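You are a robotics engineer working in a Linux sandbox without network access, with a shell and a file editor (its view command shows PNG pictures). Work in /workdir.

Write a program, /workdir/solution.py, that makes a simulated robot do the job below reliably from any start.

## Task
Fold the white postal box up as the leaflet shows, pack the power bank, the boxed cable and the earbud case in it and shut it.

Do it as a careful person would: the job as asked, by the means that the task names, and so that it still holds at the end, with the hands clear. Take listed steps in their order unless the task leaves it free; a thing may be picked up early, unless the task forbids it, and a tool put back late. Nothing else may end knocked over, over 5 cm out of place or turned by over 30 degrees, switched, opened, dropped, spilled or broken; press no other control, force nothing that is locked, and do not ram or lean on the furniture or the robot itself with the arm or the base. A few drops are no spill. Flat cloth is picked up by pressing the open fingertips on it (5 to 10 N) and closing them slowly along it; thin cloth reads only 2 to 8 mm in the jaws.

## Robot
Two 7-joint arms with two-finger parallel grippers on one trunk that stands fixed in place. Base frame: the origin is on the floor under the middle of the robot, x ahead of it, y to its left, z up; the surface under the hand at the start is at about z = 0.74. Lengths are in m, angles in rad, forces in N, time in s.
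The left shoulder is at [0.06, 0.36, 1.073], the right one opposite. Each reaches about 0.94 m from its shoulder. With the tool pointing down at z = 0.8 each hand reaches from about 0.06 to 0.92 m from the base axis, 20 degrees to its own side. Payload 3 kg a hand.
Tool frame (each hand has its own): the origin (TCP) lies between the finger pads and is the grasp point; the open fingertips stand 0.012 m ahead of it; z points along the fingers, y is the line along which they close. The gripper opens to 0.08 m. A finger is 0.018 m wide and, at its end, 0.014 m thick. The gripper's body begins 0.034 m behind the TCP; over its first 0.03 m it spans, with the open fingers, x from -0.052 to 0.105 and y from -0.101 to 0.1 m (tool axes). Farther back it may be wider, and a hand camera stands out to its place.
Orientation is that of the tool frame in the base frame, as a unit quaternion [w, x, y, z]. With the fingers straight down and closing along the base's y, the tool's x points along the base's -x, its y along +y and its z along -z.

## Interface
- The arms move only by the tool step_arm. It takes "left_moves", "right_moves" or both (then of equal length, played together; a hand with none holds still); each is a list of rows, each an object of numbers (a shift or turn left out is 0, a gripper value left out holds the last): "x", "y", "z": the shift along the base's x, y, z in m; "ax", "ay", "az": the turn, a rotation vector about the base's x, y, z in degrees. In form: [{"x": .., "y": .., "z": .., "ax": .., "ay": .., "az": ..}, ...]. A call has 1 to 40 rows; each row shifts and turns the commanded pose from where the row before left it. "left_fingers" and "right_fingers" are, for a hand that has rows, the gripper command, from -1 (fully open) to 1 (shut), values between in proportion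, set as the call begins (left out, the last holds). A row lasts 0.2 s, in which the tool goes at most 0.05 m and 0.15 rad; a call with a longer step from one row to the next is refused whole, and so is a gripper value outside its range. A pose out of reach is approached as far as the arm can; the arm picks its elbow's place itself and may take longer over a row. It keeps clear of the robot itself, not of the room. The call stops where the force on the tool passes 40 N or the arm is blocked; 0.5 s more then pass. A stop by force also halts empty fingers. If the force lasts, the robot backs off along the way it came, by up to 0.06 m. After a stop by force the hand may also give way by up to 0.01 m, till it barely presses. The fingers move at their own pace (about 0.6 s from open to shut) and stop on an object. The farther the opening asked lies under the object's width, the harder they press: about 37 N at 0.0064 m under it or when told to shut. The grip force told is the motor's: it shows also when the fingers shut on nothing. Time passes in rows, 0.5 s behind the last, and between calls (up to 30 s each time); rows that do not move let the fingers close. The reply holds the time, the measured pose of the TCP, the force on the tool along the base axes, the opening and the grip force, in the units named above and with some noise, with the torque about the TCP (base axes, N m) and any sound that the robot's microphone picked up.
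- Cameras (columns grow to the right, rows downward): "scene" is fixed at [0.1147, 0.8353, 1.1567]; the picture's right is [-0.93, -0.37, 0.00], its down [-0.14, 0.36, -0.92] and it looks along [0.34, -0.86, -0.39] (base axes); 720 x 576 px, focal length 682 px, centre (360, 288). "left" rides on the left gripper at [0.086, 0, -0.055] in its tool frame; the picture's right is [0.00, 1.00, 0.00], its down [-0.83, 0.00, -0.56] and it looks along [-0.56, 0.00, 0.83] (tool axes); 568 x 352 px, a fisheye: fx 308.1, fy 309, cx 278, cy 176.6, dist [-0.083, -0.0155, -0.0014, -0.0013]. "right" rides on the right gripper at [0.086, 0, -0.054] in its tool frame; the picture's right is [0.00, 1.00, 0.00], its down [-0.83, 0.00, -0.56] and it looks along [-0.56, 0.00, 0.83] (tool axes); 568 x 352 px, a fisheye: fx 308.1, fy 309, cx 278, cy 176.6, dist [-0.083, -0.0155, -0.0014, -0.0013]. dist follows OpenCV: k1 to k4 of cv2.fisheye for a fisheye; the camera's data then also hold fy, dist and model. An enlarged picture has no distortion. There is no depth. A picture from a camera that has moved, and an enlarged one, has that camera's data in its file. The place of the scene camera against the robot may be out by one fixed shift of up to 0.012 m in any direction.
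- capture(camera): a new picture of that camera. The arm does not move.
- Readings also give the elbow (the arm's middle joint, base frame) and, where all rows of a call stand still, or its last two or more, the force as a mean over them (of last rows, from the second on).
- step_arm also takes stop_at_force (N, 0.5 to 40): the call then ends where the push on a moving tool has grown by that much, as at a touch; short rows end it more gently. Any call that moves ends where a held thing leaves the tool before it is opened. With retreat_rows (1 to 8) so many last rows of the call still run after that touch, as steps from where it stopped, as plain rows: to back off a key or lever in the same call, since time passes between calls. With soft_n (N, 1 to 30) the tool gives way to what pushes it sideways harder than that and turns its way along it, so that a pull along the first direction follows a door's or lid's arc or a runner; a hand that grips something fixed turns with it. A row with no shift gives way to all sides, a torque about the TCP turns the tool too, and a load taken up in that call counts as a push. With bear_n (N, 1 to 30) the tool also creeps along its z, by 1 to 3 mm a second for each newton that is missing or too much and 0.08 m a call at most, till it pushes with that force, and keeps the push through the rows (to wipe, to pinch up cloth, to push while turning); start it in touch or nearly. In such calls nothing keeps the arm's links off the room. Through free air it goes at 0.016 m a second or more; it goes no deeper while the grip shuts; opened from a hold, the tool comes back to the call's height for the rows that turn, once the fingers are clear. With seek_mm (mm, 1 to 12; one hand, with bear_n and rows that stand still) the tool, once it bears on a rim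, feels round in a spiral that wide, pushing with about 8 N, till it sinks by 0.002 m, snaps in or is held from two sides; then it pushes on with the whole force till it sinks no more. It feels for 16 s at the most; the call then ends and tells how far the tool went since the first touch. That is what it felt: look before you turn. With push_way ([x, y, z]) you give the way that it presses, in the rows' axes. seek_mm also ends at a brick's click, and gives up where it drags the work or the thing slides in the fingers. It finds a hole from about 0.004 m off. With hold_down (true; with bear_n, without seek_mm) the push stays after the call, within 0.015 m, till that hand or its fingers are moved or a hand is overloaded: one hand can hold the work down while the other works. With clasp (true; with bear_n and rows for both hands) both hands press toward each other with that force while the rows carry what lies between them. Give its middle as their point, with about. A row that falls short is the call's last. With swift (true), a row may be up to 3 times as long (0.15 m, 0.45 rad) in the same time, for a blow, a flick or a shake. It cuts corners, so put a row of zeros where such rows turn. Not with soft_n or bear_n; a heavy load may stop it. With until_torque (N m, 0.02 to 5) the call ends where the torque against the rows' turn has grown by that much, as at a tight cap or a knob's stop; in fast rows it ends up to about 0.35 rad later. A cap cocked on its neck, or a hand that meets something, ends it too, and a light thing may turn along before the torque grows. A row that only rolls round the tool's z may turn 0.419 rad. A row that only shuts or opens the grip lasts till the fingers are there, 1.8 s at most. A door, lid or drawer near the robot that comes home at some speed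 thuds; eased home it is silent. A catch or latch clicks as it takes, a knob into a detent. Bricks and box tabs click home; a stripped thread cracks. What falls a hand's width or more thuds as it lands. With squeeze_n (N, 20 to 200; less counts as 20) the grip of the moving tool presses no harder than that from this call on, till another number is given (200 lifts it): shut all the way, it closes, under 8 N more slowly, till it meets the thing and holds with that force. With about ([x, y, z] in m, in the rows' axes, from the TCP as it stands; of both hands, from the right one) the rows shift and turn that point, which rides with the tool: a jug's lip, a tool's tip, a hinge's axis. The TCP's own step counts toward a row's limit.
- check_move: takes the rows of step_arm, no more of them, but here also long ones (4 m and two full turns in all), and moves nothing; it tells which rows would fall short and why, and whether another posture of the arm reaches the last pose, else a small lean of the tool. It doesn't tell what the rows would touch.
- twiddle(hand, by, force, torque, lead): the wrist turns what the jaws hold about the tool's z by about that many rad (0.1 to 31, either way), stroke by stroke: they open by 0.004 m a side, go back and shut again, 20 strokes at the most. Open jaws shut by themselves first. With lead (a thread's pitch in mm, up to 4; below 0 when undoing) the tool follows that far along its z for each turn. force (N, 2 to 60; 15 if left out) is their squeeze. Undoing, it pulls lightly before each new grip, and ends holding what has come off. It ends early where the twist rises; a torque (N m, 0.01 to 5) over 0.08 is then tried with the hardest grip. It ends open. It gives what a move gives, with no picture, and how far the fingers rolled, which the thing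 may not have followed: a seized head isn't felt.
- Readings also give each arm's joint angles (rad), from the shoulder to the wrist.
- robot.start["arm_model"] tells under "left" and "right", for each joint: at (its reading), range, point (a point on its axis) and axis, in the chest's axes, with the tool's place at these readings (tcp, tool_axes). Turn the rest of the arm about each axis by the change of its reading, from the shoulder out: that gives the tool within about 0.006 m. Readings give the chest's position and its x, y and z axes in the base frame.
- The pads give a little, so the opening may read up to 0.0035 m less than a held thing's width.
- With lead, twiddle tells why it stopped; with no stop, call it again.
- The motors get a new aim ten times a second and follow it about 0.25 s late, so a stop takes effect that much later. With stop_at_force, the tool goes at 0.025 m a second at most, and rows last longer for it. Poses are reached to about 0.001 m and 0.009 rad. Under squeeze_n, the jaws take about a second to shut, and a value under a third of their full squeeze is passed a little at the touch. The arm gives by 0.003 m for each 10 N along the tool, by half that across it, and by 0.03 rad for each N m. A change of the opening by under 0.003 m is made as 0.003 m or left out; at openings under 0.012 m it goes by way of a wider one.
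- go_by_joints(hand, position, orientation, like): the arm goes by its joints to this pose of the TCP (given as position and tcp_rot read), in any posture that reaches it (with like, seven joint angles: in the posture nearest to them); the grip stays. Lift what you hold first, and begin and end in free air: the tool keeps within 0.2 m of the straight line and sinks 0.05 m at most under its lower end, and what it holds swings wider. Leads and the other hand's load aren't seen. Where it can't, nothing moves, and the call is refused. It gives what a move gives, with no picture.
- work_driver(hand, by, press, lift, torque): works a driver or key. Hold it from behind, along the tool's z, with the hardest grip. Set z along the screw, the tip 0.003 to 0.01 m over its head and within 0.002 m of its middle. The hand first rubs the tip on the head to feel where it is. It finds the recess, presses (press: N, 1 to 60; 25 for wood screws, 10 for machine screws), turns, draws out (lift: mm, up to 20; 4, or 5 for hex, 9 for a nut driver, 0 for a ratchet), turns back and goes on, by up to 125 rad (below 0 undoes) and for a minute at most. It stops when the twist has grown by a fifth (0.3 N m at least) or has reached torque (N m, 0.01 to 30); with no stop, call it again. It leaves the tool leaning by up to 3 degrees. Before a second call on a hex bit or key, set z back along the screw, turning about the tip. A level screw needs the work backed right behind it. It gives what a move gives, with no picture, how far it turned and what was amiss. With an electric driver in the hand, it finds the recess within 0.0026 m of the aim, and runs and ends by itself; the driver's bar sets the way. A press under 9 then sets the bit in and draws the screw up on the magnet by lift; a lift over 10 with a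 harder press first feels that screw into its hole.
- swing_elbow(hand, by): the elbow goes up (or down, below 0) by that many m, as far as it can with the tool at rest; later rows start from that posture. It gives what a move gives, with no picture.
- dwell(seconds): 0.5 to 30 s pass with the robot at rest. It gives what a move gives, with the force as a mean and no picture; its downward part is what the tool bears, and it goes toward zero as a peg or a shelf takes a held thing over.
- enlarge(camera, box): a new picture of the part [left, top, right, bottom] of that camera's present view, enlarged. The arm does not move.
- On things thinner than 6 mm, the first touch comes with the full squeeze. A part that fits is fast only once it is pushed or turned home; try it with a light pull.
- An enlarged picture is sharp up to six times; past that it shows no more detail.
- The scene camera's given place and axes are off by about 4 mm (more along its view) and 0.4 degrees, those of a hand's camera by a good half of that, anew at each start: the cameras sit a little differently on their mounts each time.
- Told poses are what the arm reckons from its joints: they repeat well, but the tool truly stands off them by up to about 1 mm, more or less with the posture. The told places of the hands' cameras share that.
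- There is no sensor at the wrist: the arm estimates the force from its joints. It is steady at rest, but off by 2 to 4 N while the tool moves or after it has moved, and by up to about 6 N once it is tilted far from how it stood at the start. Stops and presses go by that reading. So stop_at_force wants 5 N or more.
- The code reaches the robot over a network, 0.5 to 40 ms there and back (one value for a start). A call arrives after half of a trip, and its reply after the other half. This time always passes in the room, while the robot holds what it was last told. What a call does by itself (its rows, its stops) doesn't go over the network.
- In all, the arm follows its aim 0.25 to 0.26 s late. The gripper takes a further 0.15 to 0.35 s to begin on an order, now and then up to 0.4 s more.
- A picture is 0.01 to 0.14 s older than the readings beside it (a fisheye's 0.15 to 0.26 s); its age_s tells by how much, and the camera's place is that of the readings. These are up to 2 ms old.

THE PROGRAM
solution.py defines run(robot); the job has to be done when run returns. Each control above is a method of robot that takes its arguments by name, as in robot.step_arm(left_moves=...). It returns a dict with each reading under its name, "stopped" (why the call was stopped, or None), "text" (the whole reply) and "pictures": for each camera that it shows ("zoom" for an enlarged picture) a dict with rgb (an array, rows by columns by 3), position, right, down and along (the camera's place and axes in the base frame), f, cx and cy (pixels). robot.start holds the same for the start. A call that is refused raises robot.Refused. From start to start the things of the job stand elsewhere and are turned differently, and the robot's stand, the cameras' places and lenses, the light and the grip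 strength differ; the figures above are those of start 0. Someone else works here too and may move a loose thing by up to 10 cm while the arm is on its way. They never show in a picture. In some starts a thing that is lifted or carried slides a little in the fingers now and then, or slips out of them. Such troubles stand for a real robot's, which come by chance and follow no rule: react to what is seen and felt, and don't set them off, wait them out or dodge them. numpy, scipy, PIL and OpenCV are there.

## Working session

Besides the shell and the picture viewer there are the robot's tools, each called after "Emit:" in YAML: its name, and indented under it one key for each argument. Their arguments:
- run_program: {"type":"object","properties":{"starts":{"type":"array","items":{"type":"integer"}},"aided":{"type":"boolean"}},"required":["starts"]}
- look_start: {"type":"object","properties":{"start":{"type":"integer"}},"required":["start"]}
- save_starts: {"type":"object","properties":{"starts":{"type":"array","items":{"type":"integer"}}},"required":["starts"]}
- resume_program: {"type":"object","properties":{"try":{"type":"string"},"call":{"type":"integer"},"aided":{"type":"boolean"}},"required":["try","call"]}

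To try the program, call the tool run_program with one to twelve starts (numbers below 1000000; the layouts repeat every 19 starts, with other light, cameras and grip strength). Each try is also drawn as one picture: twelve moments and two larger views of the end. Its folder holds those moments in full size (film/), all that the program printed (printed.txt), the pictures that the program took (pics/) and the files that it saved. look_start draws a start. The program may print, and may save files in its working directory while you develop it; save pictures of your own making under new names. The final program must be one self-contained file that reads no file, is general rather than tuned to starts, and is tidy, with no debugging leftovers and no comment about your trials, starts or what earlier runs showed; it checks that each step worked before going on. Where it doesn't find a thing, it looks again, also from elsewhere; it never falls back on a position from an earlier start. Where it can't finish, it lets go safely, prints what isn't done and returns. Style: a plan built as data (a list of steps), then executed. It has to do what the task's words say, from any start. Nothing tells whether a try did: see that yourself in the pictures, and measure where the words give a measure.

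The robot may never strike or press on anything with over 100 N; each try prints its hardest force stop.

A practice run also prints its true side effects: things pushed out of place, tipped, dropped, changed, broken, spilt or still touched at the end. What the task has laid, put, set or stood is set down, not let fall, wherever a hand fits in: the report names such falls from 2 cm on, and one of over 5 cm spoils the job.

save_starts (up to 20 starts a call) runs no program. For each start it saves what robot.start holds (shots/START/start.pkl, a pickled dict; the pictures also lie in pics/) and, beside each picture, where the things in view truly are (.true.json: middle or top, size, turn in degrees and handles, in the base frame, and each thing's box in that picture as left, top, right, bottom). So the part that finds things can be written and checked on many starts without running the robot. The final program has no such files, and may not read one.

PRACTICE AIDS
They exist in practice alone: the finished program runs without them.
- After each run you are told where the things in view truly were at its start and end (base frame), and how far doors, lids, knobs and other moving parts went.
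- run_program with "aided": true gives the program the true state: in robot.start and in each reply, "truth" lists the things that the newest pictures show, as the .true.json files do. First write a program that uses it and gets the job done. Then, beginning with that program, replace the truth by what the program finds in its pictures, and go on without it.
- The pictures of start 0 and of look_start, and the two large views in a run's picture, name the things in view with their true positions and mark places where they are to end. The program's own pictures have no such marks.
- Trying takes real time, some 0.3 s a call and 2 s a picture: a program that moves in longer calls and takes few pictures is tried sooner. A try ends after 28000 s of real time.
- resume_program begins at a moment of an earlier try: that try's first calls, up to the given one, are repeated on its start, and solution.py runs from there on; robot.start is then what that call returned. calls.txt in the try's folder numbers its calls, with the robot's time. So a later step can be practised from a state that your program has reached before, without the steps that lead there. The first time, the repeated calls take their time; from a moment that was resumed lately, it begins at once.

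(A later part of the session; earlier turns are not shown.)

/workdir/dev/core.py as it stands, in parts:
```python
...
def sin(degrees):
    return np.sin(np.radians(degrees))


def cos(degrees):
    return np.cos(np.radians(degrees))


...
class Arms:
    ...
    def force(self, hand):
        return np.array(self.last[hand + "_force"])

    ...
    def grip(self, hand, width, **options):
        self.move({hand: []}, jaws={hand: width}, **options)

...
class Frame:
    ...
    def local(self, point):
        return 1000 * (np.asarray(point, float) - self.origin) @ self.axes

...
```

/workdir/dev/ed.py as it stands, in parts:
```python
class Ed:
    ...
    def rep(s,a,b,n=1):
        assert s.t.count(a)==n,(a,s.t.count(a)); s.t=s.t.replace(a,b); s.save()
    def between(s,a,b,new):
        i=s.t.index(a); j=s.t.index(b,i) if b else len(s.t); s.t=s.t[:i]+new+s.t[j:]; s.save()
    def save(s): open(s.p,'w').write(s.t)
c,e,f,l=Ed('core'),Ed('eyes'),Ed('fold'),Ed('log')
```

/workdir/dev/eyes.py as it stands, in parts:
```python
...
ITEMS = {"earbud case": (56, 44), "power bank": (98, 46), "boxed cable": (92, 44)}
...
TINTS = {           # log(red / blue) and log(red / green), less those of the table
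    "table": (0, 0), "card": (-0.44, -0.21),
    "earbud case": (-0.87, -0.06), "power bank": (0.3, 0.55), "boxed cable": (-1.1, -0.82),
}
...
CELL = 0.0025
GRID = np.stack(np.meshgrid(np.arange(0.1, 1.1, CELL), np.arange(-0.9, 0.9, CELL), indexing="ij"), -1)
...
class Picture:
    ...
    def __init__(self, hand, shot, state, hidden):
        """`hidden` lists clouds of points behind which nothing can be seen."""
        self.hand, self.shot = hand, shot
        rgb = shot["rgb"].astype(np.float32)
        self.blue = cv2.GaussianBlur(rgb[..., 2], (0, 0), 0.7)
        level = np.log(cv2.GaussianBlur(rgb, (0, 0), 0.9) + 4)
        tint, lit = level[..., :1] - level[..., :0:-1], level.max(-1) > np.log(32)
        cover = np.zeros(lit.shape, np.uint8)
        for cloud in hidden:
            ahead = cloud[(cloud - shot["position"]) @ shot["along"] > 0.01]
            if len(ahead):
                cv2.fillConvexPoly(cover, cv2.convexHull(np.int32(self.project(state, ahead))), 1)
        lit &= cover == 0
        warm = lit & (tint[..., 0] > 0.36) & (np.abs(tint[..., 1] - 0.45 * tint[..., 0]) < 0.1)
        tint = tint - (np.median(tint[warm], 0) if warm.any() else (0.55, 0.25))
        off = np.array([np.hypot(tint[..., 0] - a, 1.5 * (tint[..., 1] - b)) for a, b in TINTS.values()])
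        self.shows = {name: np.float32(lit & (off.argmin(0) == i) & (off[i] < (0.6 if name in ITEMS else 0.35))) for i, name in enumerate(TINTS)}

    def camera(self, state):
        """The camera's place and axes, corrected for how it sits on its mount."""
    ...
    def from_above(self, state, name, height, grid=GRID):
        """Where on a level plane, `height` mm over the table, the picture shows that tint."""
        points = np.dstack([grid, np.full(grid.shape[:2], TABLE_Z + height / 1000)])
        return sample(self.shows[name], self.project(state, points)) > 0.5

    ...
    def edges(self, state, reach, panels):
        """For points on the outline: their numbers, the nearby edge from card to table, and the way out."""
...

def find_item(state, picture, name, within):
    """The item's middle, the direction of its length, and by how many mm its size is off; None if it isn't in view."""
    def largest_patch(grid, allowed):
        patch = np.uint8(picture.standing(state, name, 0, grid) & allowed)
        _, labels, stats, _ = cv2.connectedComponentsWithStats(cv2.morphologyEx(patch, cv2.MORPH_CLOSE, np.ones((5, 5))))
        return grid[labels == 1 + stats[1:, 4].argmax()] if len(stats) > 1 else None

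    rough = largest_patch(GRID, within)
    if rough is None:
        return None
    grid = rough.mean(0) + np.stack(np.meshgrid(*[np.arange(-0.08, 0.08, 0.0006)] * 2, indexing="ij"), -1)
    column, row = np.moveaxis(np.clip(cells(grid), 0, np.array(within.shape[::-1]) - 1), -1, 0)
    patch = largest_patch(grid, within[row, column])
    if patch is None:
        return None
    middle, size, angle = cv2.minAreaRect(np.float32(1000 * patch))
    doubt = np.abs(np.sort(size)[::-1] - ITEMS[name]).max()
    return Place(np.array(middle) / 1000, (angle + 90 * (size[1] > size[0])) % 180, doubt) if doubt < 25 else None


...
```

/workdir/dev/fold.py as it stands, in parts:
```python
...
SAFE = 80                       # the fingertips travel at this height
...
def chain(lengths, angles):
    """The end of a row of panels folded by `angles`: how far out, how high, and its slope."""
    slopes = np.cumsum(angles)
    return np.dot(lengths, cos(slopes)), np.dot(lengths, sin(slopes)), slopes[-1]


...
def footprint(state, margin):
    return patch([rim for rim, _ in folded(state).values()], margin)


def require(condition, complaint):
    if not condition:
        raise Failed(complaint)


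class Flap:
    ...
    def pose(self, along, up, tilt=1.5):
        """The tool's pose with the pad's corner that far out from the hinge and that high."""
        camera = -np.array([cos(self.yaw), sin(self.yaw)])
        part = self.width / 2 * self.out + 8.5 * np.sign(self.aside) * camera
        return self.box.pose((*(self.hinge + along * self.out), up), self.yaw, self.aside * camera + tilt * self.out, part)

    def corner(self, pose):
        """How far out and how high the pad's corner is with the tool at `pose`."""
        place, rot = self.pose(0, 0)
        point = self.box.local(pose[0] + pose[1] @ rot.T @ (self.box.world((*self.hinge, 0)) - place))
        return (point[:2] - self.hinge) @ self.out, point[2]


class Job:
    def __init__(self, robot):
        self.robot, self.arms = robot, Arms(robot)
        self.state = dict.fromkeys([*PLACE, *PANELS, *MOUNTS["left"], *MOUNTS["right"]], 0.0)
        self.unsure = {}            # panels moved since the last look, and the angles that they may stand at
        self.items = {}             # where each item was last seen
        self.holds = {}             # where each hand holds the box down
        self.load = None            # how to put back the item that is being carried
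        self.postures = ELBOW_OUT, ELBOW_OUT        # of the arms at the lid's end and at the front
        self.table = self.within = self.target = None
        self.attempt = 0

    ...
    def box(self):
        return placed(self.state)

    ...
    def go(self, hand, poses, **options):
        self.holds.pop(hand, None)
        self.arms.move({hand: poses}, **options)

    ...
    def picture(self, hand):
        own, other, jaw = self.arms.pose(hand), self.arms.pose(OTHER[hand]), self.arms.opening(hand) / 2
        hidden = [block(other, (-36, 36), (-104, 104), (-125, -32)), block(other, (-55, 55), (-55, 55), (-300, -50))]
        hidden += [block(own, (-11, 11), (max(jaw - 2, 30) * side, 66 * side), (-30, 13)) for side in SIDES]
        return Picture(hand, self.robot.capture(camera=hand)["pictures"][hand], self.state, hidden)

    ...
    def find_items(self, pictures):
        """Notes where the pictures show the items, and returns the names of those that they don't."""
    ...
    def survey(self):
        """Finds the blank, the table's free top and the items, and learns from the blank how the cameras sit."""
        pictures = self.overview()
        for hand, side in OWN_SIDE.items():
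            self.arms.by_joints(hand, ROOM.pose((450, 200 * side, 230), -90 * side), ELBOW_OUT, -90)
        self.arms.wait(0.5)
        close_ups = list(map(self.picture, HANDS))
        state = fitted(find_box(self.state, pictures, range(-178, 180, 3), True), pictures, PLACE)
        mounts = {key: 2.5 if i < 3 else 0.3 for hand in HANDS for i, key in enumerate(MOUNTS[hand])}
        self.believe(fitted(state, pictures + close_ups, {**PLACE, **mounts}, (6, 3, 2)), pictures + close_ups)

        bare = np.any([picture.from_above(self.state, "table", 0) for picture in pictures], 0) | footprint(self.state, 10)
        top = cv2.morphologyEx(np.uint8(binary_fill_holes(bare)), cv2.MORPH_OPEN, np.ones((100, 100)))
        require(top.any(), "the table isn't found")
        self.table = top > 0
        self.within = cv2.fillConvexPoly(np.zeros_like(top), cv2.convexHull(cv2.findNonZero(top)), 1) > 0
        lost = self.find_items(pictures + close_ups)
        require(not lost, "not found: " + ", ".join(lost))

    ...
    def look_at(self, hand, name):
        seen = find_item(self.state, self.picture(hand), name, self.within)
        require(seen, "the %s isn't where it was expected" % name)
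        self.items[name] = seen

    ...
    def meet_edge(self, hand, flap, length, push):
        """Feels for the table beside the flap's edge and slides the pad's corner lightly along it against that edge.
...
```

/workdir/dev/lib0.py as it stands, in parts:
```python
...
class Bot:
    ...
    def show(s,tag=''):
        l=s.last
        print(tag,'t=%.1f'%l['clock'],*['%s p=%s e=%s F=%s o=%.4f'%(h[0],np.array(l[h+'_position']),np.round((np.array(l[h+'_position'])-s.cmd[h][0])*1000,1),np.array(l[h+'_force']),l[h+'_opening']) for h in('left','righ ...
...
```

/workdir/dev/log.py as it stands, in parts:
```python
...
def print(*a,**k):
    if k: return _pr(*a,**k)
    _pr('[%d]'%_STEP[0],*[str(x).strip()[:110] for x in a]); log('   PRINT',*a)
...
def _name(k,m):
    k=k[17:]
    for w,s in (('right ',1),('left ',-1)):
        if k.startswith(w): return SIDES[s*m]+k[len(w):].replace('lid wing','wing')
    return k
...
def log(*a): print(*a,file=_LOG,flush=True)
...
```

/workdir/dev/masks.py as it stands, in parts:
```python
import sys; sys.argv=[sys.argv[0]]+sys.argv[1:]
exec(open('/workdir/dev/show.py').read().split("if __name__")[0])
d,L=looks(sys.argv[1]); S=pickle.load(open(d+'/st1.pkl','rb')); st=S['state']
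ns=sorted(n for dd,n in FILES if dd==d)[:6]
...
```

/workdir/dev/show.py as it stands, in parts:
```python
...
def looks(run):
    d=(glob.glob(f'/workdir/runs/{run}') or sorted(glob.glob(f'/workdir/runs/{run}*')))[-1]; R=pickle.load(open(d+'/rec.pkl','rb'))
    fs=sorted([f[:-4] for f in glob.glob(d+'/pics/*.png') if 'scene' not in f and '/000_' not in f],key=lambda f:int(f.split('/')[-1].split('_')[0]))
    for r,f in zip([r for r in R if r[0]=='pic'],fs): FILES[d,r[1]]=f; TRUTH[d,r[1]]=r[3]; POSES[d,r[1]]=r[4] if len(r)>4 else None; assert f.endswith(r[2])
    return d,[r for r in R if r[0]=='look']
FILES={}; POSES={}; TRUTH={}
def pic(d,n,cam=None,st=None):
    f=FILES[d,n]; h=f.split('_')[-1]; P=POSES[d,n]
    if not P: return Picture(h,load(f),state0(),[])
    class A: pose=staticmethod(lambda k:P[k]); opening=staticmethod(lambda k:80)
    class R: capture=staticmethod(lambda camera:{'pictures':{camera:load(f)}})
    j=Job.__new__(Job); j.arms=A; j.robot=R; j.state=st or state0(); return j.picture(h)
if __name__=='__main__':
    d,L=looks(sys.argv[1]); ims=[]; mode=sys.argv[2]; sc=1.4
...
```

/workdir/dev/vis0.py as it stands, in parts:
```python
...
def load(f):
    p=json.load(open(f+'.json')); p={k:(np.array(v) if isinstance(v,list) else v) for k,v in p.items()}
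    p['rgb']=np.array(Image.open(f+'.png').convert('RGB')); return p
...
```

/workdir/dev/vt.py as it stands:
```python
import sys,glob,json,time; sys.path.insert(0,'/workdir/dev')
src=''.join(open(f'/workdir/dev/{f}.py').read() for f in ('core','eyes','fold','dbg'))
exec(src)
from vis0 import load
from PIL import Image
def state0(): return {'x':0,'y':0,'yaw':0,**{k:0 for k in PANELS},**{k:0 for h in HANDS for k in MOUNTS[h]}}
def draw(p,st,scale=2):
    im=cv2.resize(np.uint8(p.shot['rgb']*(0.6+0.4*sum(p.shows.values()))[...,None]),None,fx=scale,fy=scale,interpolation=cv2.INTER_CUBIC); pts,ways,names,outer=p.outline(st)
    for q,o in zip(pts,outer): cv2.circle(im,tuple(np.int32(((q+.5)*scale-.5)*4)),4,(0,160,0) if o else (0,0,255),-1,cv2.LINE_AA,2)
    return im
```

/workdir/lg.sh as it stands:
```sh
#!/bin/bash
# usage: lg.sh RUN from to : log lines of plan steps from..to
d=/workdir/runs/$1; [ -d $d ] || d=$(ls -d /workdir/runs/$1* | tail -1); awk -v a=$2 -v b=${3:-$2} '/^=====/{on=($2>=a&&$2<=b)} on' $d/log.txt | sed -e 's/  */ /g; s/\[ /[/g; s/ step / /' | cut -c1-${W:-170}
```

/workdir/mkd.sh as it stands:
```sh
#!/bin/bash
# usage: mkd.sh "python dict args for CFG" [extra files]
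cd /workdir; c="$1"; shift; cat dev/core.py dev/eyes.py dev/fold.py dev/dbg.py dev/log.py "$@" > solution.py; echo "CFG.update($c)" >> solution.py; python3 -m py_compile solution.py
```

View /workdir/pics/t.png

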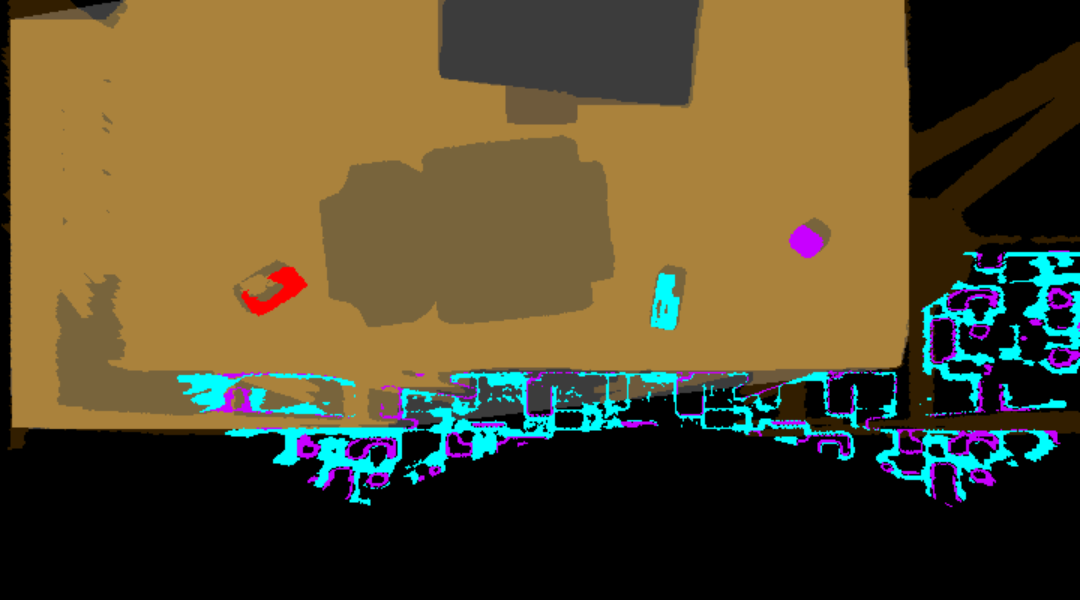

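```bash
cd /workdir && cat > dev/tab.py <<'P'
import sys
exec(open('/workdir/dev/show.py').read().split("if __name__")[0])
import os
seen=set(); ims=[]
for dd in sorted(glob.glob('/workdir/runs/*_start*'),key=lambda s:-int(s.split('/')[-1].split('_')[0])):
    k=int(dd.split('start')[1])
    if k in seen or not os.path.exists(dd+'/st1.pkl') or not os.path.exists(dd+'/st0.pkl') or not os.path.exists(dd+'/rec.pkl'): continue
    try:
        d,L=looks(os.path.basename(dd)); S=pickle.load(open(d+'/st1.pkl','rb')); st=S['state']
        ns=sorted(n for x,n in FILES if x==d)[:6]; P=[pic(d,n,st=st) for n in ns]
    except Exception as e: continue
    seen.add(k)
    table,within=find_table(st,P[:4])
    o=[]
    for name in ITEMS:
        pl=[q for p in P for q in [find_item(st,p,name,within)] if q]
        T=[t for n in ns for t in (TRUTH[d,n] or []) if t['name']==name]
        if not pl: o.append('LOST'); continue
        b=min(pl,key=lambda q:q.doubt); far=sum(np.linalg.norm(q.middle-T[0]['centre'][:2])>0.03 for q in pl) if T else -1
        o.append('%d/%d e%.0f'%(len(pl),far,1000*np.linalg.norm(b.middle-T[0]['centre'][:2]) if T else -1))
    print(os.path.basename(dd),o,'area %.2f was %.2f'%(within.sum()*CELL**2,S['within'].sum()*CELL**2),'table %.2f was %.2f'%(table.sum()*CELL**2,S['table'].sum()*CELL**2))
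    im=np.zeros((*GRID.shape[:2],3),np.uint8); im[S['within']]=(70,0,0); im[within]=(60,60,60); im[table]=(150,120,70); im[S['table']&~table]+=np.uint8((0,0,90))
    ims.append(cv2.putText(cv2.resize(im[::-1,::-1],None,fx=.33,fy=.33),str(k),(3,125),0,.5,(255,255,0),1))
while len(ims)%5: ims.append(ims[0]*0)
Image.fromarray(np.vstack([np.hstack(ims[i:i+5]) for i in range(0,len(ims),5)])).save('/workdir/pics/t.png')
P
python3 - <<'P'
exec(open('/workdir/dev/ed.py').read())
e.rep('''for i, name in enumerate(TINTS)}
''','''for i, name in enumerate(TINTS)}
        self.shows["anything"] = np.float32(lit)
''')
e.rep('''def find_item(state, picture, name, within):''','''def find_table(state, pictures):
    """The cells of the table's top on which nothing tall stands, and all the cells within its edges.
    Wood that doesn't lie level with the top shows in a different cell in each picture."""
    wood, seen = (np.sum([picture.from_above(state, name, 0) for picture in pictures], 0) for name in ("table", "anything"))
    bare = np.uint8((wood > 0) & (2 * wood >= seen) | footprint(state, 10))
    bare = binary_fill_holes(cv2.morphologyEx(bare, cv2.MORPH_OPEN, np.ones((12, 12))))
    top = cv2.morphologyEx(np.uint8(bare), cv2.MORPH_OPEN, np.ones((100, 100)))
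    require(top.any(), "the table isn't found")
    return top > 0, cv2.fillConvexPoly(np.zeros_like(top), cv2.convexHull(cv2.findNonZero(top)), 1) > 0


def find_item(state, picture, name, within):''')
f.between('''
        bare = np.any([picture.from_above(self.state, "table", 0)''','''        lost = self.find_items(pictures + close_ups)''','''        self.table, self.within = find_table(self.state, pictures)
''')
P
cat dev/ed.py; grep -n "find_table" -A3 dev/fold.py; python3 dev/tab.py
```

```text
class Ed:
    def __init__(s,n): s.p='/workdir/dev/%s.py'%n; s.t=open(s.p).read()
    def rep(s,a,b,n=1):
        assert s.t.count(a)==n,(a,s.t.count(a)); s.t=s.t.replace(a,b); s.save()
    def between(s,a,b,new):
        i=s.t.index(a); j=s.t.index(b,i) if b else len(s.t); s.t=s.t[:i]+new+s.t[j:]; s.save()
    def save(s): open(s.p,'w').write(s.t)
c,e,f,l=Ed('core'),Ed('eyes'),Ed('fold'),Ed('log')
255:        self.table, self.within = find_table(self.state, pictures)
256-        lost = self.find_items(pictures + close_ups)
257-        require(not lost, "not found: " + ", ".join(lost))
258-
114_start7 ['5/0 e2', '5/0 e4', '5/0 e1'] area 0.94 was 1.11 table 0.83 was 0.97
114_start9 ['4/0 e1', '4/0 e2', '4/0 e2'] area 0.84 was 0.91 table 0.68 was 0.76
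114_start2 ['5/0 e2', '5/0 e2', '5/0 e2'] area 0.86 was 1.07 table 0.75 was 0.91
114_start5 ['5/0 e5', '4/0 e2', '6/0 e3'] area 0.85 was 1.00 table 0.75 was 0.84
114_start1 ['6/0 e3', '5/0 e2', '6/0 e3'] area 0.89 was 1.05 table 0.79 was 0.92
114_start3 ['4/0 e2', '3/0 e2', '6/1 e1'] area 0.89 was 1.02 table 0.80 was 0.91
111_start8 ['2/0 e1', '6/0 e1', '5/0 e2'] area 0.88 was 1.05 table 0.74 was 0.90
111_start11 ['5/0 e0', '5/0 e0', '3/0 e4'] area 0.81 was 1.03 table 0.69 was 0.87
111_start4 ['5/0 e2', '4/0 e1', '5/0 e1'] area 0.90 was 1.07 table 0.79 was 0.93
108_start0 ['6/0 e2', '5/1 e4', '5/0 e2'] area 0.85 was 1.06 table 0.74 was 0.93
108_start14 ['6/0 e3', '3/0 e1', '5/0 e2'] area 0.92 was 1.09 table 0.78 was 0.93
102_start6 ['5/0 e9', '4/0 e1', '3/0 e2'] area 0.92 was 0.99 table 0.79 was 0.84
```

View /workdir/pics/t.png

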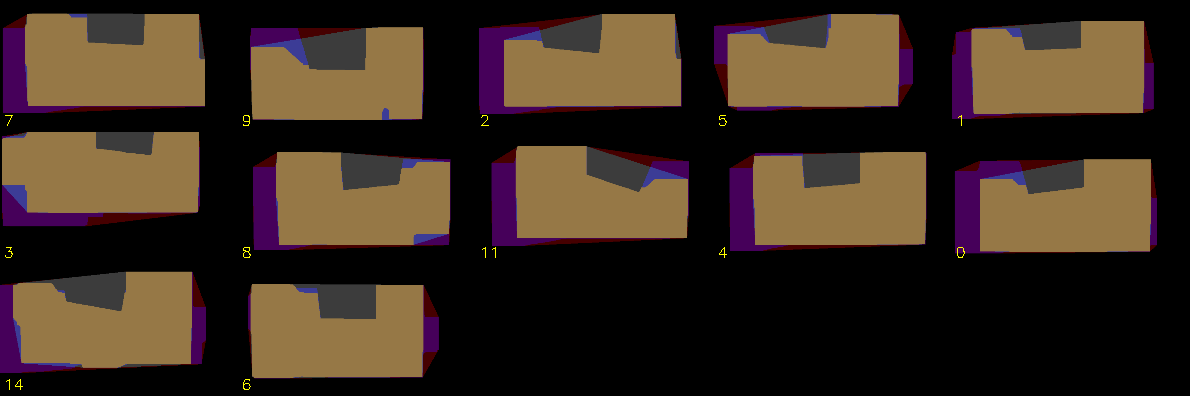

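```bash
cd /workdir && python3 - <<'P'
exec(open('/workdir/dev/ed.py').read())
f.rep('''        seen = find_item(self.state, self.picture(hand), name, self.within)
''','''        near = np.linalg.norm(GRID - self.items[name].middle, axis=-1) < 0.17
        seen = find_item(self.state, self.picture(hand), name, self.within & near)
''')
f.rep('''        self.load = None
        self.arms.grip(hand, width + 7''','''        self.load, self.items[name] = None, self.items[name]._replace(middle=foot[0][:2])
        self.arms.grip(hand, width + 7''')
P
W=150 ./lg.sh 114_start2 1 | grep -v ITEM | head -24; echo; W=150 ./lg.sh 114_start7 24 | head -75
```

```text
===== 1 make room for the work on the front call 13
14 t27 *W [-47.7 -273.3 230.3] F[0 1 0] o80 e60 j1.3 e64 j1.4
15 t28 *L [2.7 384.7 230.1] F[0 -3 0] o80 e64 j1.4 e64 j1.4
16 t32 go_b *L [2.1 384.4 230.4] F[0 -3 -2] o80 e35 j0.8 e64 j1.4
17 t35 *L [109.7 389.2 149.1] F[0 -1 -2] o80 e35 j0.7 e64 j1.4
19 t37 *L [112.1 390.6 59.7] F[0 -1 1] o80 e35 j0.5 e64 j1.4
21 t38 *L [112.1 390.6 59.8] F[0 -1 1] o68 e35 j0.5 e64 j1.4
22 t41 *L [112.3 390.7 5.9] F[0 0 -2] o68 e35 j0.4 e64 j1.4
23 t43 *L [112.2 390.8 5.6] F[0 0 -2] o46 e35 j0.4 e64 j1.4
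24 t44 dwel e35 j0.4 e64 j1.4
25 t48 *L [113.4 429.8 33.8] F[0 -1 -2] o46 e31 j0.4 e64 j1.4
26 t51 *L [113.4 429.9 5.5] F[1 -3 1] o46 d[-0.5 -0.6 1.5] row 7 (left hand): the force on the tool changed by as much as w e31 j0.4 e64 j1.4
27 t52 *L [113.5 429.8 5.5] F[1 -3 1] o53 e31 j0.4 e64 j1.4
28 t53 *L [113.8 430.2 79.9] F[2 -2 -2] o53 e32 j0.5 e64 j1.4
29 t54 *L [113.4 429.8 129.6] F[-1 -1 1] o80 e33 j0.6 e64 j1.4
31 t56 *L [113.5 430.1 169.7] F[1 -3 -2] o80 e33 j0.7 e64 j1.4
32 t58 *L [3.1 383. 169. ] F[0 -2 -1] o80 d[0.5 -1. -1. ] e36 j0.6 e64 j1.4
33 t58 *L [3.5 383. 168.9] F[0 -2 -1] o80 d[0.9 -1. -1.1] e36 j0.6 e64 j1.4
34 t60 *W [-48.2 -273.4 230.1] F[0 1 0] o80 e36 j0.6 e64 j1.4
35 t64 go_b *W [-48.6 -274. 230.7] F[-1 1 0] o80 e36 j0.6 e35 j0.8
36 t66 *W [4.9 -277.4 149.2] F[-1 1 2] o80 e36 j0.6 e35 j0.6
38 t70 *W [-217.8 -559.1 59.6] F[0 1 1] o80 e36 j0.6 e47 j0.3
 PRINT the boxed cable isn't where it was expected
40 t71 *L [3.3 383.9 169.1] F[-1 -2 0] o80 e36 j0.6 e47 j0.3

===== 24 lift the lid's flap call 393
394 t667 *W [-12.6 170.5 80.3] F[0 0 -2] o70 e25 j0.6 e51 j0.8
395 t668 *W [-12.5 170. 14. ] F[-2 2 -1] o70 e23 j0.6 e51 j0.8
396 t670 *W [-12.6 171.4 6.5] F[-3 -4 19] o70 e22 j0.6 e51 j0.8
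397 t671 *W [-12.6 171.4 6.5] F[-3 0 20] o70 e22 j0.6 e51 j0.8
398 t672 *W [-12.7 171.4 6.5] F[-1 0 23] o70 e22 j0.6 e51 j0.8
 LOOK (399, 'right') [0.4 1. -0. ] | x 0.5047 y 0.0626 yaw 177.32
 AGREE [256.6 22694. 81. ]
401 t675 W [-10.8 171.8 6.5] F[-1 1 23] o70 *L [11.6 340.2 153.9] F[1 -3 -1] o80 e22 j0.6 e58 j1.4
402 t676 W [-10.8 171.8 6.5] F[-2 1 24] o70 *L [11.7 277.8 83.5] F[0 0 -1] o60 e22 j0.6 e55 j1.3
403 t677 W [-10.8 171.8 6.6] F[-2 0 24] o70 *L [11.5 277.6 11.4] F[0 -2 -1] o60 e22 j0.6 e55 j1.2
404 t679 W [-10.8 171.8 6.5] F[-1 0 24] o70 *L [11.6 276.7 5.3] F[-3 1 6] o59 e22 j0.6 e55 j1.2
405 t679 W [-10.8 171.8 6.5] F[-1 0 24] o70 *L [11.6 276.8 5.5] F[-1 0 2] o59 d[-0.8 1.2 1.3] e22 j0.6 e55 j1.2
406 t680 W [-10.8 171.8 6.5] F[-2 1 23] o70 *L [12.5 271. 5.5] F[1 0 2] o60 d[0.1 0.9 1.3] e22 j0.6 e54 j1.2
407 t681 W [-10.8 171.8 6.5] F[-2 0 24] o70 *L [12.5 270.6 5.6] F[1 6 3] o60 e22 j0.6 e54 j1.2
408 t682 W [-10.8 171.8 6.5] F[-2 0 24] o70 *L [12.4 270.6 5.3] F[0 8 5] o60 e22 j0.6 e54 j1.2
409 t683 W [-10.5 170.8 6.3] F[-1 -1 24] o70 *L [13. 269.2 5.3] F[1 13 7] o60 e23 j0.6 e54 j1.2
410 t684 W [-10.4 170.5 6.3] F[-2 -3 24] o70 *L [13.3 268.7 5.3] F[-1 15 7] o60 e23 j0.6 e54 j1.2
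411 t687 W [-10.5 169.1 6.5] F[-5 -6 25] o70 *L [13.2 243.4 26.3] F[6 0 -2] o60 e22 j0.6 e53 j1.2
412 t688 W [-10.6 169.4 6.3] F[-4 -6 26] o70 *L [11.8 279.5 26.6] F[1 -2 0] o60 d[-0.6 1.9 0.2] e23 j0.6 e55 j1.2
413 t689 W [-10.6 169.4 6.3] F[-3 -5 25] o70 *L [12.1 279.3 82.1] F[1 -1 -1] o60 d[-0.3 1.7 1.2] e23 j0.6 e55 j1.3
414 t690 W [-10.6 169.4 6.3] F[-3 -8 26] o70 *L [11.9 340.8 81.9] F[1 -4 1] o60 d[-0.5 1.2 1. ] e23 j0.6 e58 j1.3
415 t694 W [-10.6 169.4 6.3] F[-2 -4 25] o70 *L [-0.1 331.5 170.4] F[1 -1 0] o80 e23 j0.6 e50 j0.8
 LOOK (416, 'right') [-1.2 0.6 0.2] lflap=-0/0 | x 0.5025 y 0.0657 yaw 177.88
 AGREE [240.6 21342. 68. ]
 PRINT the lid flap is lifted by only -0 mm
418 t695 W [-10. 172.4 6.3] F[-2 -4 25] o70 *L [-0.9 334.5 170.4] F[1 -1 0] o80 e23 j0.6 e50 j0.8
419 t696 W [-10. 172.4 6.3] F[-2 -6 25] o70 *L [-0.5 374.3 170.6] F[0 -1 -2] o80 e23 j0.6 e52 j0.8
420 t698 *W [-9.9 172.5 6.8] F[-1 1 -1] o77 e23 j0.6 e52 j0.8
421 t700 *W [-10.8 171. 69.9] F[0 0 -2] o77 d[-0.9 -1.4 -10.8] e24 j0.6 e52 j0.8
422 t700 *W [-12.3 132.1 69.1] F[0 0 -1] o77 d[-0.8 -0.3 -11.6] e26 j0.6 e52 j0.8
423 t701 *L [9.7 335.8 170. ] F[1 -2 0] o80 e26 j0.6 e50 j0.8
424 t702 go_b *L [10.7 335.2 170.3] F[0 -1 -2] o80 e26 j0.6 e51 j0.8
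425 t705 *W [-3.4 -129.6 159.8] F[0 0 -2] o80 d[-0.2 -0.5 -10.9] e33 j0.2 e51 j0.8
426 t708 go_b *W [-6.8 -128.3 170.3] F[0 1 -1] o80 e48 j0.9 e51 j0.8
427 t710 *W [-6.9 -129.7 349.3] F[0 0 -1] o80 d[-0.2 -1.4 -0.7] *L [10. 335.8 349. ] F[1 -3 -2] o80 e52 j1.3 e54 j1.3
428 t713 *W [-38.7 -185.2 388.9] F[0 0 -2] o80 d[0.5 -2.2 -1.1] *L [-21.5 317.6 388.8] F[1 -3 1] o80 d[-0.8 0.8 -1.2] e50 j1.3 e48 j1.3
431 t714 *W [-98.1 -181.9 388.4] F[1 0 -2] o80 d[1.1 -1.1 -1.5] *L [-81.5 320. 388.5] F[0 0 -3] o80 d[-0.8 1. -1.4] e49 j1.7 e47 j1.7
 ITEM earbud case [-4.4 3.4] 3 doubt 4.9
 ITEM earbud case [0.2 -1.7] 0 doubt 2.6
 ITEM earbud case [-3.3 1.7] -4 doubt 3.0
 ITEM earbud case [-0.1 -2.7] 0 doubt 2.6
 ITEM power bank [1.5 -0.9] -0 doubt 3.7
 ITEM power bank [0.7 -2.6] -0 doubt 17.2
 ITEM power bank [1.6 -2.1] -1 doubt 3.8
 ITEM power bank [1.4 -4. ] -0 doubt 17.2
 ITEM boxed cable [1.7 -1.5] 0 doubt 1.0
 LOOK (433, 'right') [0.2 -0.2 -0.1] | x 0.5040 y 0.0664 yaw 177.60
 AGREE [505.6 20451.2 100.5]
435 t719 *L [4.8 337.2 169.6] F[2 -2 -2] o80 d[-0.8 0.7 -1.3] e49 j1.7 e27 j1.1
436 t721 go_b *L [10.2 336.5 169.7] F[2 -2 -1] o80 e49 j1.7 e51 j0.8
437 t723 *W [-14. -129.6 169.3] F[1 -1 -3] o80 d[-0.2 -1.5 -1.6] e23 j1.2 e51 j0.8
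438 t725 go_b *W [-8.5 -128.2 169.6] F[-1 0 -2] o80 e48 j0.9 e51 j0.8
439 t727 *W [-0.8 -134.9 169.9] F[0 0 -1] o80 e49 j0.9 e51 j0.8
440 t728 *L [0.3 329.9 170. ] F[0 -1 -2] o80 e49 j0.9 e51 j0.8
 LOOK (442, 'right') [0.6 1. -0.1] | x 0.5044 y 0.0652 yaw 177.62
 AGREE [441.3 36958. 162.5]
444 t731 *W [-13.3 169.5 79.5] F[0 0 -1] o70 e25 j0.6 e51 j0.8
445 t733 *W [-12.3 169. 13.3] F[0 1 -2] o70 e23 j0.6 e51 j0.8
446 t734 *W [-12.7 169.1 6.6] F[-3 -7 20] o70 e23 j0.6 e51 j0.8
447 t736 *W [-12.8 169.1 6.7] F[1 -2 22] o70 e23 j0.6 e51 j0.8
448 t736 *W [-12.8 169.1 6.7] F[1 0 23] o70 e23 j0.6 e51 j0.8
 LOOK (449, 'right') [0.6 0.9 -0.1] | x 0.5042 y 0.0653 yaw 177.65
 AGREE [245.9 22903. 88. ]
451 t740 W [-12.6 169.3 6.7] F[1 1 24] o70 *L [12.4 340. 154.8] F[0 0 -2] o80 e23 j0.6 e58 j1.4
452 t741 W [-12.6 169.3 6.7] F[1 2 23] o70 *L [12.3 278.1 84.2] F[1 -3 -2] o60 e23 j0.6 e55 j1.3
453 t742 W [-12.6 169.3 6.7] F[1 0 24] o70 *L [12. 276.2 12.6] F[1 -2 0] o60 e23 j0.6 e54 j1.2
454 t743 W [-12.6 169.3 6.7] F[1 1 23] o70 *L [12.2 276.2 5.3] F[-2 1 8] o59 e23 j0.6 e54 j1.2
455 t744 W [-12.6 169.3 6.7] F[1 1 23] o70 *L [12.2 276.2 5.5] F[0 0 5] o59 e23 j0.6 e54 j1.2
456 t745 W [-12.6 169.3 6.7] F[1 0 23] o70 *L [12.4 271.1 5.4] F[0 0 2] o60 d[-0. 1. 1.2] e23 j0.6 e54 j1.2
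457 t746 W [-12.6 169.3 6.7] F[1 0 23] o70 *L [12.5 270.6 5.4] F[-2 7 4] o60 e23 j0.6 e54 j1.2
458 t747 W [-12.5 168.4 6.6] F[0 -1 24] o70 *L [12.9 269. 5.5] F[-1 12 4] o60 e23 j0.6 e54 j1.2
459 t748 W [-12.4 167.8 6.8] F[0 -4 24] o70 *L [13.3 267.9 5.8] F[0 15 4] o61 e23 j0.6 e54 j1.2
460 t751 W [-12.6 165.1 6.5] F[-4 -10 26] o70 *L [14.8 249.7 33. ] F[-3 20 20] o62 e23 j0.6 e53 j1.2
461 t752 W [-12.4 165.4 6.5] F[-4 -9 26] o70 *L [12. 278.3 27.1] F[2 -2 -1] o60 e23 j0.6 e55 j1.2
```

```bash
cd /workdir && cat > dev/strokes.py <<'P'
import sys,re,glob,numpy as np
for run in sys.argv[1:]:
  for d in sorted(glob.glob(f'/workdir/runs/{run}*')):
    step=None; out={}; prev=None
    for line in open(d+'/log.txt'):
        if line.startswith('====='): step=int(line.split()[1]); prev=None; continue
        if step not in (3,4,10,18,21,24): continue
        hand='W' if step<11 else 'L'
        m=re.search(r'\*%s\[([^]]*)\] F\[([^]]*)\]'%hand,line.replace(hand+' [',hand+'['))
        if m:
            p=np.array(m[1].split(),float); F=np.array(m[2].split(),float)
            if prev is not None and prev[0][2]<9 and 15<p[2]<50:
                k=0 if step in(3,4,18,21) else 1
                out.setdefault(step,[]).append('%d,%d>%d,%d(%d)'%(abs(prev[1][k]),prev[1][2],abs(F[k]),F[2],F[1-k]))
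            prev=p,F
        if 'passed its limit' in line and 'PRINT' in line: out.setdefault(step,[]).append('STOP')
        m=re.search(r'LOOK.*? (fside|nside|iwall|fwing|nwing|lflap)=(\S+)',line)
        if m and out.get(step) and out[step][-1][0]!='=': out[step].append('='+m[2])
    print(d.split('/')[-1],*['| %d: '%k+' '.join(v) for k,v in out.items()])
P
python3 dev/strokes.py 114 111 108
```

```text
114_start1 | 3: 16,4>13,11(-4) =31/25 | 4: 13,6>1,-1(0) 15,6>6,3(-2) =31/25 | 10: 15,7>0,-2(2) 18,6>22,13(-5) =17/12 | 18: 14,2>14,13(3) =24/25 | 21: 14,10>22,13(2) =17/17 | 24: 17,8>4,-3(7) =0/0 16,8>0,2(2) 17,9>6,3(2) =33/33
114_start2 | 3: 14,0>1,1(2) 18,2>1,1(1) 16,1>1,0(0) 16,2>1,0(2) =3/3 13,2>7,3(1) =36/30 | 4: 15,9>0,1(1) 17,8>1,0(1) 17,6>2,2(2) 13,4>1,-1(2) =36/30 14,6>0,-1(2) 19,10>6,3(0) 9,7>4,0(1) =36/30 | 10: 16,7>1,-1(0) 18,12>8,3(2) =24/16 | 18: 13,-1>14,13(-1) =23/24 | 21: 16,9>2,-2(-2) 16,6>2,-1(-3) 19,8>2,-2(-3) 22,10>1,0(-3) =1/2 17,11>23,9(1) =12/16 | 24: 16,8>4,-5(9) =-0/0 15,11>1,-2(6) =-0/1 14,6>1,1(5) 15,8>1,2(6) =13/14
114_start3 | 3: 14,0>11,10(-3) =33/26 | 4: 17,6>1,0(-2) STOP =1/? 17,7>2,0(0) 19,6>3,-2(-1) 15,5>2,-1(-1) 14,4>2,-2(-1) =33/26
114_start5 | 3: 16,9>13,10(-3) =13/25 | 4: STOP =-3/0 STOP =-2/? 13,6>19,13(-5) =13/25 | 10: 18,5>0,-2(0) 22,8>24,16(-2) =13/12 | 18: 15,1>14,14(6) =26/26 | 21: 15,5>23,13(6) =17/17 | 24: 20,10>23,19(-2) =22/23
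114_start7 | 3: 13,0>14,10(-4) =26/24 | 4: 15,5>0,-2(1) 16,5>7,3(0) =33/29 | 10: 16,6>0,-2(-1) 21,10>23,12(-2) =17/10 | 18: 17,4>15,12(2) =25/25 | 21: 16,8>21,10(2) =16/16 | 24: 15,7>0,-2(6) =-0/0 15,4>20,20(-3) =22/22
114_start9 | 3: 17,7>16,12(-6) =17/24 | 4: 15,5>1,0(-1) 15,5>1,0(0) 13,8>1,0(0) 11,6>1,0(-1)
111_start11 | 3: 17,6>16,12(-6) =31/26 | 4: 12,5>20,18(-7) =31/26 | 10: 16,6>1,-1(3) 18,8>23,11(1) =11/6 16,10>9,6(3) =24/18
111_start4 | 3: 15,4>15,14(-4) =34/25 | 4: 14,6>20,15(-6) =34/25 | 10: 17,8>2,1(0) 21,7>2,0(0) 21,6>8,3(0) =26/21
111_start8 | 3: 17,2>17,14(-5) =23/25 | 4: 14,10>23,17(-7) =14/19 | 10: 15,7>0,-1(0) 17,8>6,2(1) =29/23
111_start9 | 3: 14,5>16,13(-5) =16/24 | 4: STOP =16/24 STOP =-3/? 16,3>19,18(-7) =16/24 | 10: 17,10>24,15(0) =12/11 17,7>8,4(0) =26/21
108_start0 | 3: 15,7>12,15(-4) =34/26 | 4: 15,8>0,0(0) 18,8>22,22(-4) =34/26 | 18: 14,5>24,14(5) =16/18 | 21: 1,10>8,0(4) =-1/1 2,9>4,0(2) 3,12>4,3(8) =35/35
108_start14 | 3: 14,0>1,1(-1) 19,3>0,1(-2) 21,0>1,0(-2) 19,2>12,13(-4) =37/28 | 4: 14,6>18,18(-7) =37/28 | 18: 16,9>26,13(4) =14/15 | 21: 5,9>4,18(24) =19/19
108_start8 | 3: 16,4>16,11(-3) =19/24 | 4: 14,3>17,17(-10) =27/22
108_start9
```

```bash
cd /workdir && cat > dev/x6.py <<'P'

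def truth_of(j,name):
    for cam in ('scene',j.box.lid_hand,j.box.front_hand):
        T={t['name']:t for t in j.robot.r.capture(camera=cam)['truth']}
        for k,t in T.items():
            if 'now' in t and _name(k,j.box.mirror)==name: return t
def tracepad(j,hand,flap,name,tag):
    t=truth_of(j,name); a=j.arms; f=a.force(hand)
    hinge=(j.box.local(t['pivot'])[:2]-flap.hinge)@flap.out if t else np.nan; ang=t['now'] if t else np.nan
    _pr(tag,'a%.1f'%ang,'edge',np.array([hinge+45*cos(ang),1.4+45*sin(ang)]),'pad',np.array(flap.corner(a.pose(hand))),'cmd',np.array(flap.corner(a.aim[hand])),'F %.0f %.0f'%(f@flap.outward,f[2]))
def lift_flap(self, hand, flap, edges, push):
    length = edges[0][0]; name=list(self.unsure)[0]
    self.go(hand, [flap.pose(length + 6, SAFE)], jaws={hand: flap.width})
    for stroke in range(2):
        inset, free = self.meet_edge(hand, flap, length, push + 2 * stroke)
        tracepad(self,hand,flap,name,'met')
        give, path = 0.45 * push, []
        for along, up, slope in [chain([45],[a]) for a in (1,2,3.5,5,7.5,10,15,20,30)]:
            deep, lead = give + min(slope / 3, 5), min(slope / 4, 4)
            self.go(hand,[flap.pose(along - deep * cos(slope) - lead * sin(slope) + give - inset,
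                                  up - deep * sin(slope) + lead * cos(slope) - 0.5)],pace=6)
            tracepad(self,hand,flap,name,'  %.0f'%slope)
        held = np.linalg.norm(self.arms.force(hand) - free) > 5.5
        self.go(hand, [flap.pose(length + 6, 0.7 * up)], pace=10)
        if held:
            break
Job.lift_flap=lift_flap
TRIES=1
P
./mkd.sh "last=3" dev/x6.py
```

```text
(no output)
```

Emit:
run_program:
  starts: [2]
  aided: true

```text
start 2: the program ran to its end; ended at 47 s after 29 calls; force stops 0; side effects: none; picture: runs/115_start2/film.png
truly, at the start (base frame, m): white postal box middle [0.521, -0.053, 0.741], turned 4.0 degrees; power bank middle [0.603, 0.345, 0.75], turned 82.0 degrees; white postal box inside top [0.521, -0.051, 0.743], turned 4.0 degrees; boxed cable middle [0.55, -0.329, 0.75], turned 144.0 degrees; earbud case middle [0.416, -0.316, 0.75], turned 2.0 degrees; white postal box right lid wing middle [0.62, 0.152, 0.741], turned to 0.0 degrees (shut 90.0, open 0.0); white postal box lid middle [0.507, 0.14, 0.741], turned to 0.0 degrees (shut 90.0, open 0.0); white postal box lid flap middle [0.5, 0.229, 0.741], turned to 0.0 degrees (shut 90.0, open 0.0); box leaflet middle [0.806, 0.161, 0.873], turned -96.0 degrees; white postal box back wall middle [0.514, 0.046, 0.741], turned to -0.0 degrees (shut 90.0, open 0.0); white postal box right back ear middle [0.637, 0.055, 0.741], turned to 0.0 degrees (shut 90.0, open 0.0); white postal box left lid wing middle [0.393, 0.134, 0.741], turned to 0.0 degrees (shut 90.0, open 0.0); white postal box inner wall middle [0.533, -0.203, 0.741], turned to 0.0 degrees (shut 90.0, open 0.0); white postal box left front ear middle [0.406, -0.163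, 0.741], turned to -0.0 degrees (shut 90.0, open 0.0); white postal box wall top middle [0.531, -0.177, 0.741], turned to -0.0 degrees (shut 90.0, open 0.0); white postal box left back ear middle [0.39, 0.036, 0.741], turned to 0.0 degrees (shut 90.0, open 0.0)
truly, at the end (base frame, m): white postal box middle [0.521, -0.053, 0.741], turned 4.0 degrees; power bank middle [0.602, 0.377, 0.75], turned 140.0 degrees; white postal box inside top [0.521, -0.051, 0.743], turned 4.0 degrees; boxed cable middle [0.55, -0.329, 0.75], turned 144.0 degrees; earbud case middle [0.416, -0.316, 0.75], turned 2.0 degrees; white postal box lid flap middle [0.5, 0.229, 0.741], turned to 0.0 degrees (shut 90.0, open 0.0); white postal box right lid wing middle [0.62, 0.152, 0.741], turned to 0.0 degrees (shut 90.0, open 0.0); white postal box inner wall middle [0.533, -0.203, 0.741], turned to 0.0 degrees (shut 90.0, open 0.0); white postal box lid middle [0.507, 0.14, 0.741], turned to 0.0 degrees (shut 90.0, open 0.0); white postal box wall top middle [0.531, -0.177, 0.741], turned to -0.0 degrees (shut 90.0, open 0.0); box leaflet middle [0.806, 0.161, 0.873], turned -96.0 degrees; white postal box front wall middle [0.529, -0.152, 0.741], turned to -0.0 degrees (shut 90.0, open 0.0); white postal box left front ear middle [0.406, -0.163, 0.741], turned to -0.0 degrees (shut 90.0, open 0.0); white postal box right front ear middle [0.653, -0.145, 0.741], turned to -0.0 degrees (shut 90.0, open 0.0); white postal box left lid wing middle [0.393, 0.134, 0.741], turned to 0.0 degrees (shut 90.0, open 0.0); white postal box right back ear middle [0.637, 0.055, 0.741], turned to 0.0 degrees (shut 90.0, open 0.0)
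truly, parts that move: white postal box right lid wing turns from 90 (shut) to 0 (open) degrees: 0 at the start, 0 to 0 on the way, 0 at the end; white postal box lid turns from 90 (shut) to 0 (open) degrees: 0 at the start, 0 to 0 on the way, 0 at the end; white postal box lid flap turns from 90 (shut) to 0 (open) degrees: 0 at the start, 0 to 0 on the way, 0 at the end; white postal box back wall turns from 90 (shut) to 0 (open) degrees: -0 at the start, -0 to -0 on the way, -0 at the end; white postal box right back ear turns from 90 (shut) to 0 (open) degrees: 0 at the start, 0 to 0 on the way, 0 at the end; white postal box left lid wing turns from 90 (shut) to 0 (open) degrees: 0 at the start, 0 to 0 on the way, 0 at the end; white postal box inner wall turns from 90 (shut) to 0 (open) degrees: 0 at the start, 0 to 0 on the way, 0 at the end; white postal box left front ear turns from 90 (shut) to 0 (open) degrees: -0 at the start, -0 to -0 on the way, -0 at the end
[1] the arm stopped: stopped in row 17 (left hand): the held thing left the tool; the commanded pose is now the me

[1] NOT DONE
```

```bash
cd /workdir && sed -i 's/^TRIES=1/TRIES=2/' dev/x6.py && ./mkd.sh "last=3" dev/x6.py
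```

```text
(no output)
```

Emit:
run_program:
  starts: [2]
  aided: true

```text
start 2: the program ran to its end; ended at 232 s after 188 calls; force stops 0; side effects: post box is still touched; picture: runs/116_start2/film.png
truly, at the start (base frame, m): white postal box middle [0.521, -0.053, 0.741], turned 4.0 degrees; power bank middle [0.603, 0.345, 0.75], turned 82.0 degrees; white postal box inside top [0.521, -0.051, 0.743], turned 4.0 degrees; boxed cable middle [0.55, -0.329, 0.75], turned 144.0 degrees; earbud case middle [0.416, -0.316, 0.75], turned 2.0 degrees; white postal box right lid wing middle [0.62, 0.152, 0.741], turned to 0.0 degrees (shut 90.0, open 0.0); white postal box lid middle [0.507, 0.14, 0.741], turned to 0.0 degrees (shut 90.0, open 0.0); white postal box lid flap middle [0.5, 0.229, 0.741], turned to 0.0 degrees (shut 90.0, open 0.0); box leaflet middle [0.806, 0.161, 0.873], turned -96.0 degrees; white postal box back wall middle [0.514, 0.046, 0.741], turned to -0.0 degrees (shut 90.0, open 0.0); white postal box right back ear middle [0.637, 0.055, 0.741], turned to 0.0 degrees (shut 90.0, open 0.0); white postal box left lid wing middle [0.393, 0.134, 0.741], turned to 0.0 degrees (shut 90.0, open 0.0); white postal box inner wall middle [0.533, -0.203, 0.741], turned to 0.0 degrees (shut 90.0, open 0.0); white postal box left front ear middle [0.406, -0.163, 0.741], turned to -0.0 degrees (shut 90.0, open 0.0); white postal box wall top middle [0.531, -0.177, 0.741], turned to -0.0 degrees (shut 90.0, open 0.0); white postal box left back ear middle [0.39, 0.036, 0.741], turned to 0.0 degrees (shut 90.0, open 0.0)
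truly, at the end (base frame, m): white postal box middle [0.494, -0.061, 0.741], turned 0.0 degrees; power bank middle [0.6, 0.384, 0.75], turned -180.0 degrees; white postal box inside top [0.494, -0.059, 0.743], turned 0.0 degrees; boxed cable middle [0.553, -0.441, 0.75], turned 0.0 degrees; earbud case middle [0.403, -0.423, 0.75], turned 0.0 degrees; white postal box back wall middle [0.494, 0.038, 0.742], turned to 0.0 degrees (shut 90.0, open 0.0); white postal box right side middle [0.618, -0.061, 0.745], turned to 9.7 degrees (shut 90.0, open 0.0); white postal box left side middle [0.37, -0.061, 0.742], turned to 0.0 degrees (shut 90.0, open 0.0); white postal box front wall middle [0.494, -0.16, 0.742], turned to 0.0 degrees (shut 90.0, open 0.0); white postal box right back ear middle [0.617, 0.038, 0.745], turned to 0.0 degrees (shut 90.0, open 0.0); white postal box left back ear middle [0.37, 0.038, 0.742], turned to 0.0 degrees (shut 90.0, open 0.0); white postal box wall top middle [0.494, -0.186, 0.742], turned to -0.0 degrees (shut 90.0, open 0.0); white postal box lid middle [0.494, 0.132, 0.742], turned to -0.1 degrees (shut 90.0, open 0.0); white postal box inner wall middle [0.494, -0.211, 0.742], turned to -0.0 degrees (shut 90.0, open 0.0); white postal box right front ear middle [0.618, -0.163, 0.745], turned to 0.0 degrees (shut 90.0, open 0.0); white postal box left front ear middle [0.37, -0.163, 0.742], turned to 0.0 degrees (shut 90.0, open 0.0)
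truly, parts that move: white postal box right lid wing turns from 90 (shut) to 0 (open) degrees: 0 at the start, 0 to 0 on the way, 0 at the end; white postal box lid turns from 90 (shut) to 0 (open) degrees: 0 at the start, -0.1 to 0 on the way, -0.1 at the end; white postal box lid flap turns from 90 (shut) to 0 (open) degrees: 0 at the start, 0 to 0 on the way, 0 at the end; white postal box back wall turns from 90 (shut) to 0 (open) degrees: -0 at the start, -0 to 0.1 on the way, 0 at the end; white postal box right back ear turns from 90 (shut) to 0 (open) degrees: 0 at the start, 0 to 0 on the way, 0 at the end; white postal box left lid wing turns from 90 (shut) to 0 (open) degrees: 0 at the start, 0 to 0 on the way, 0 at the end; white postal box inner wall turns from 90 (shut) to 0 (open) degrees: 0 at the start, 0 to 0 on the way, -0 at the end; white postal box left front ear turns from 90 (shut) to 0 (open) degrees: -0 at the start, -0 to -0 on the way, 0 at the end
[2] REFUSED go_by_joints it found no way there; nothing moved
met a0.8 edge [43.3  2. ] pad [42.4  1.4] cmd [36.4 -2.2] F 13 6
  1 a1.1 edge [42.3  2.3] pad [41.4  1.9] cmd [36.1  0.4] F 12 3
  2 a1.5 edge [42.3  2.6] pad [41.3  2.4] cmd [35.7  1.3] F 12 0
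  4 a3.2 edge [41.2  3.9] pad [40.5  3.4] cmd [35.1  2.6] F 12 -1
  5 a4.5 edge [41.2  4.9] pad [40.3  4.6] cmd [34.5  3.9] F 12 -1
  8 a7.6 edge [40.9  7.4] pad [39.5  6.8] cmd [33.3  6. ] F 15 -0
  10 a10.9 edge [39.5  9.9] pad [38.5  9.3] cmd [32.1  7.9] F 16 -0
  15 a16.7 edge [38.4 14.3] pad [36.9 13.8] cmd [29.3 11.6] F 18 1
  20 a20.8 edge [37.4 17.4] pad [35.9 17. ] cmd [28.  14.5] F 17 2
  30 a30.3 edge [33.1 24.1] pad [32.7 23.6] cmd [25.  19.4] F 15 5
fside=11/10
[3] END call 177 t=232
```

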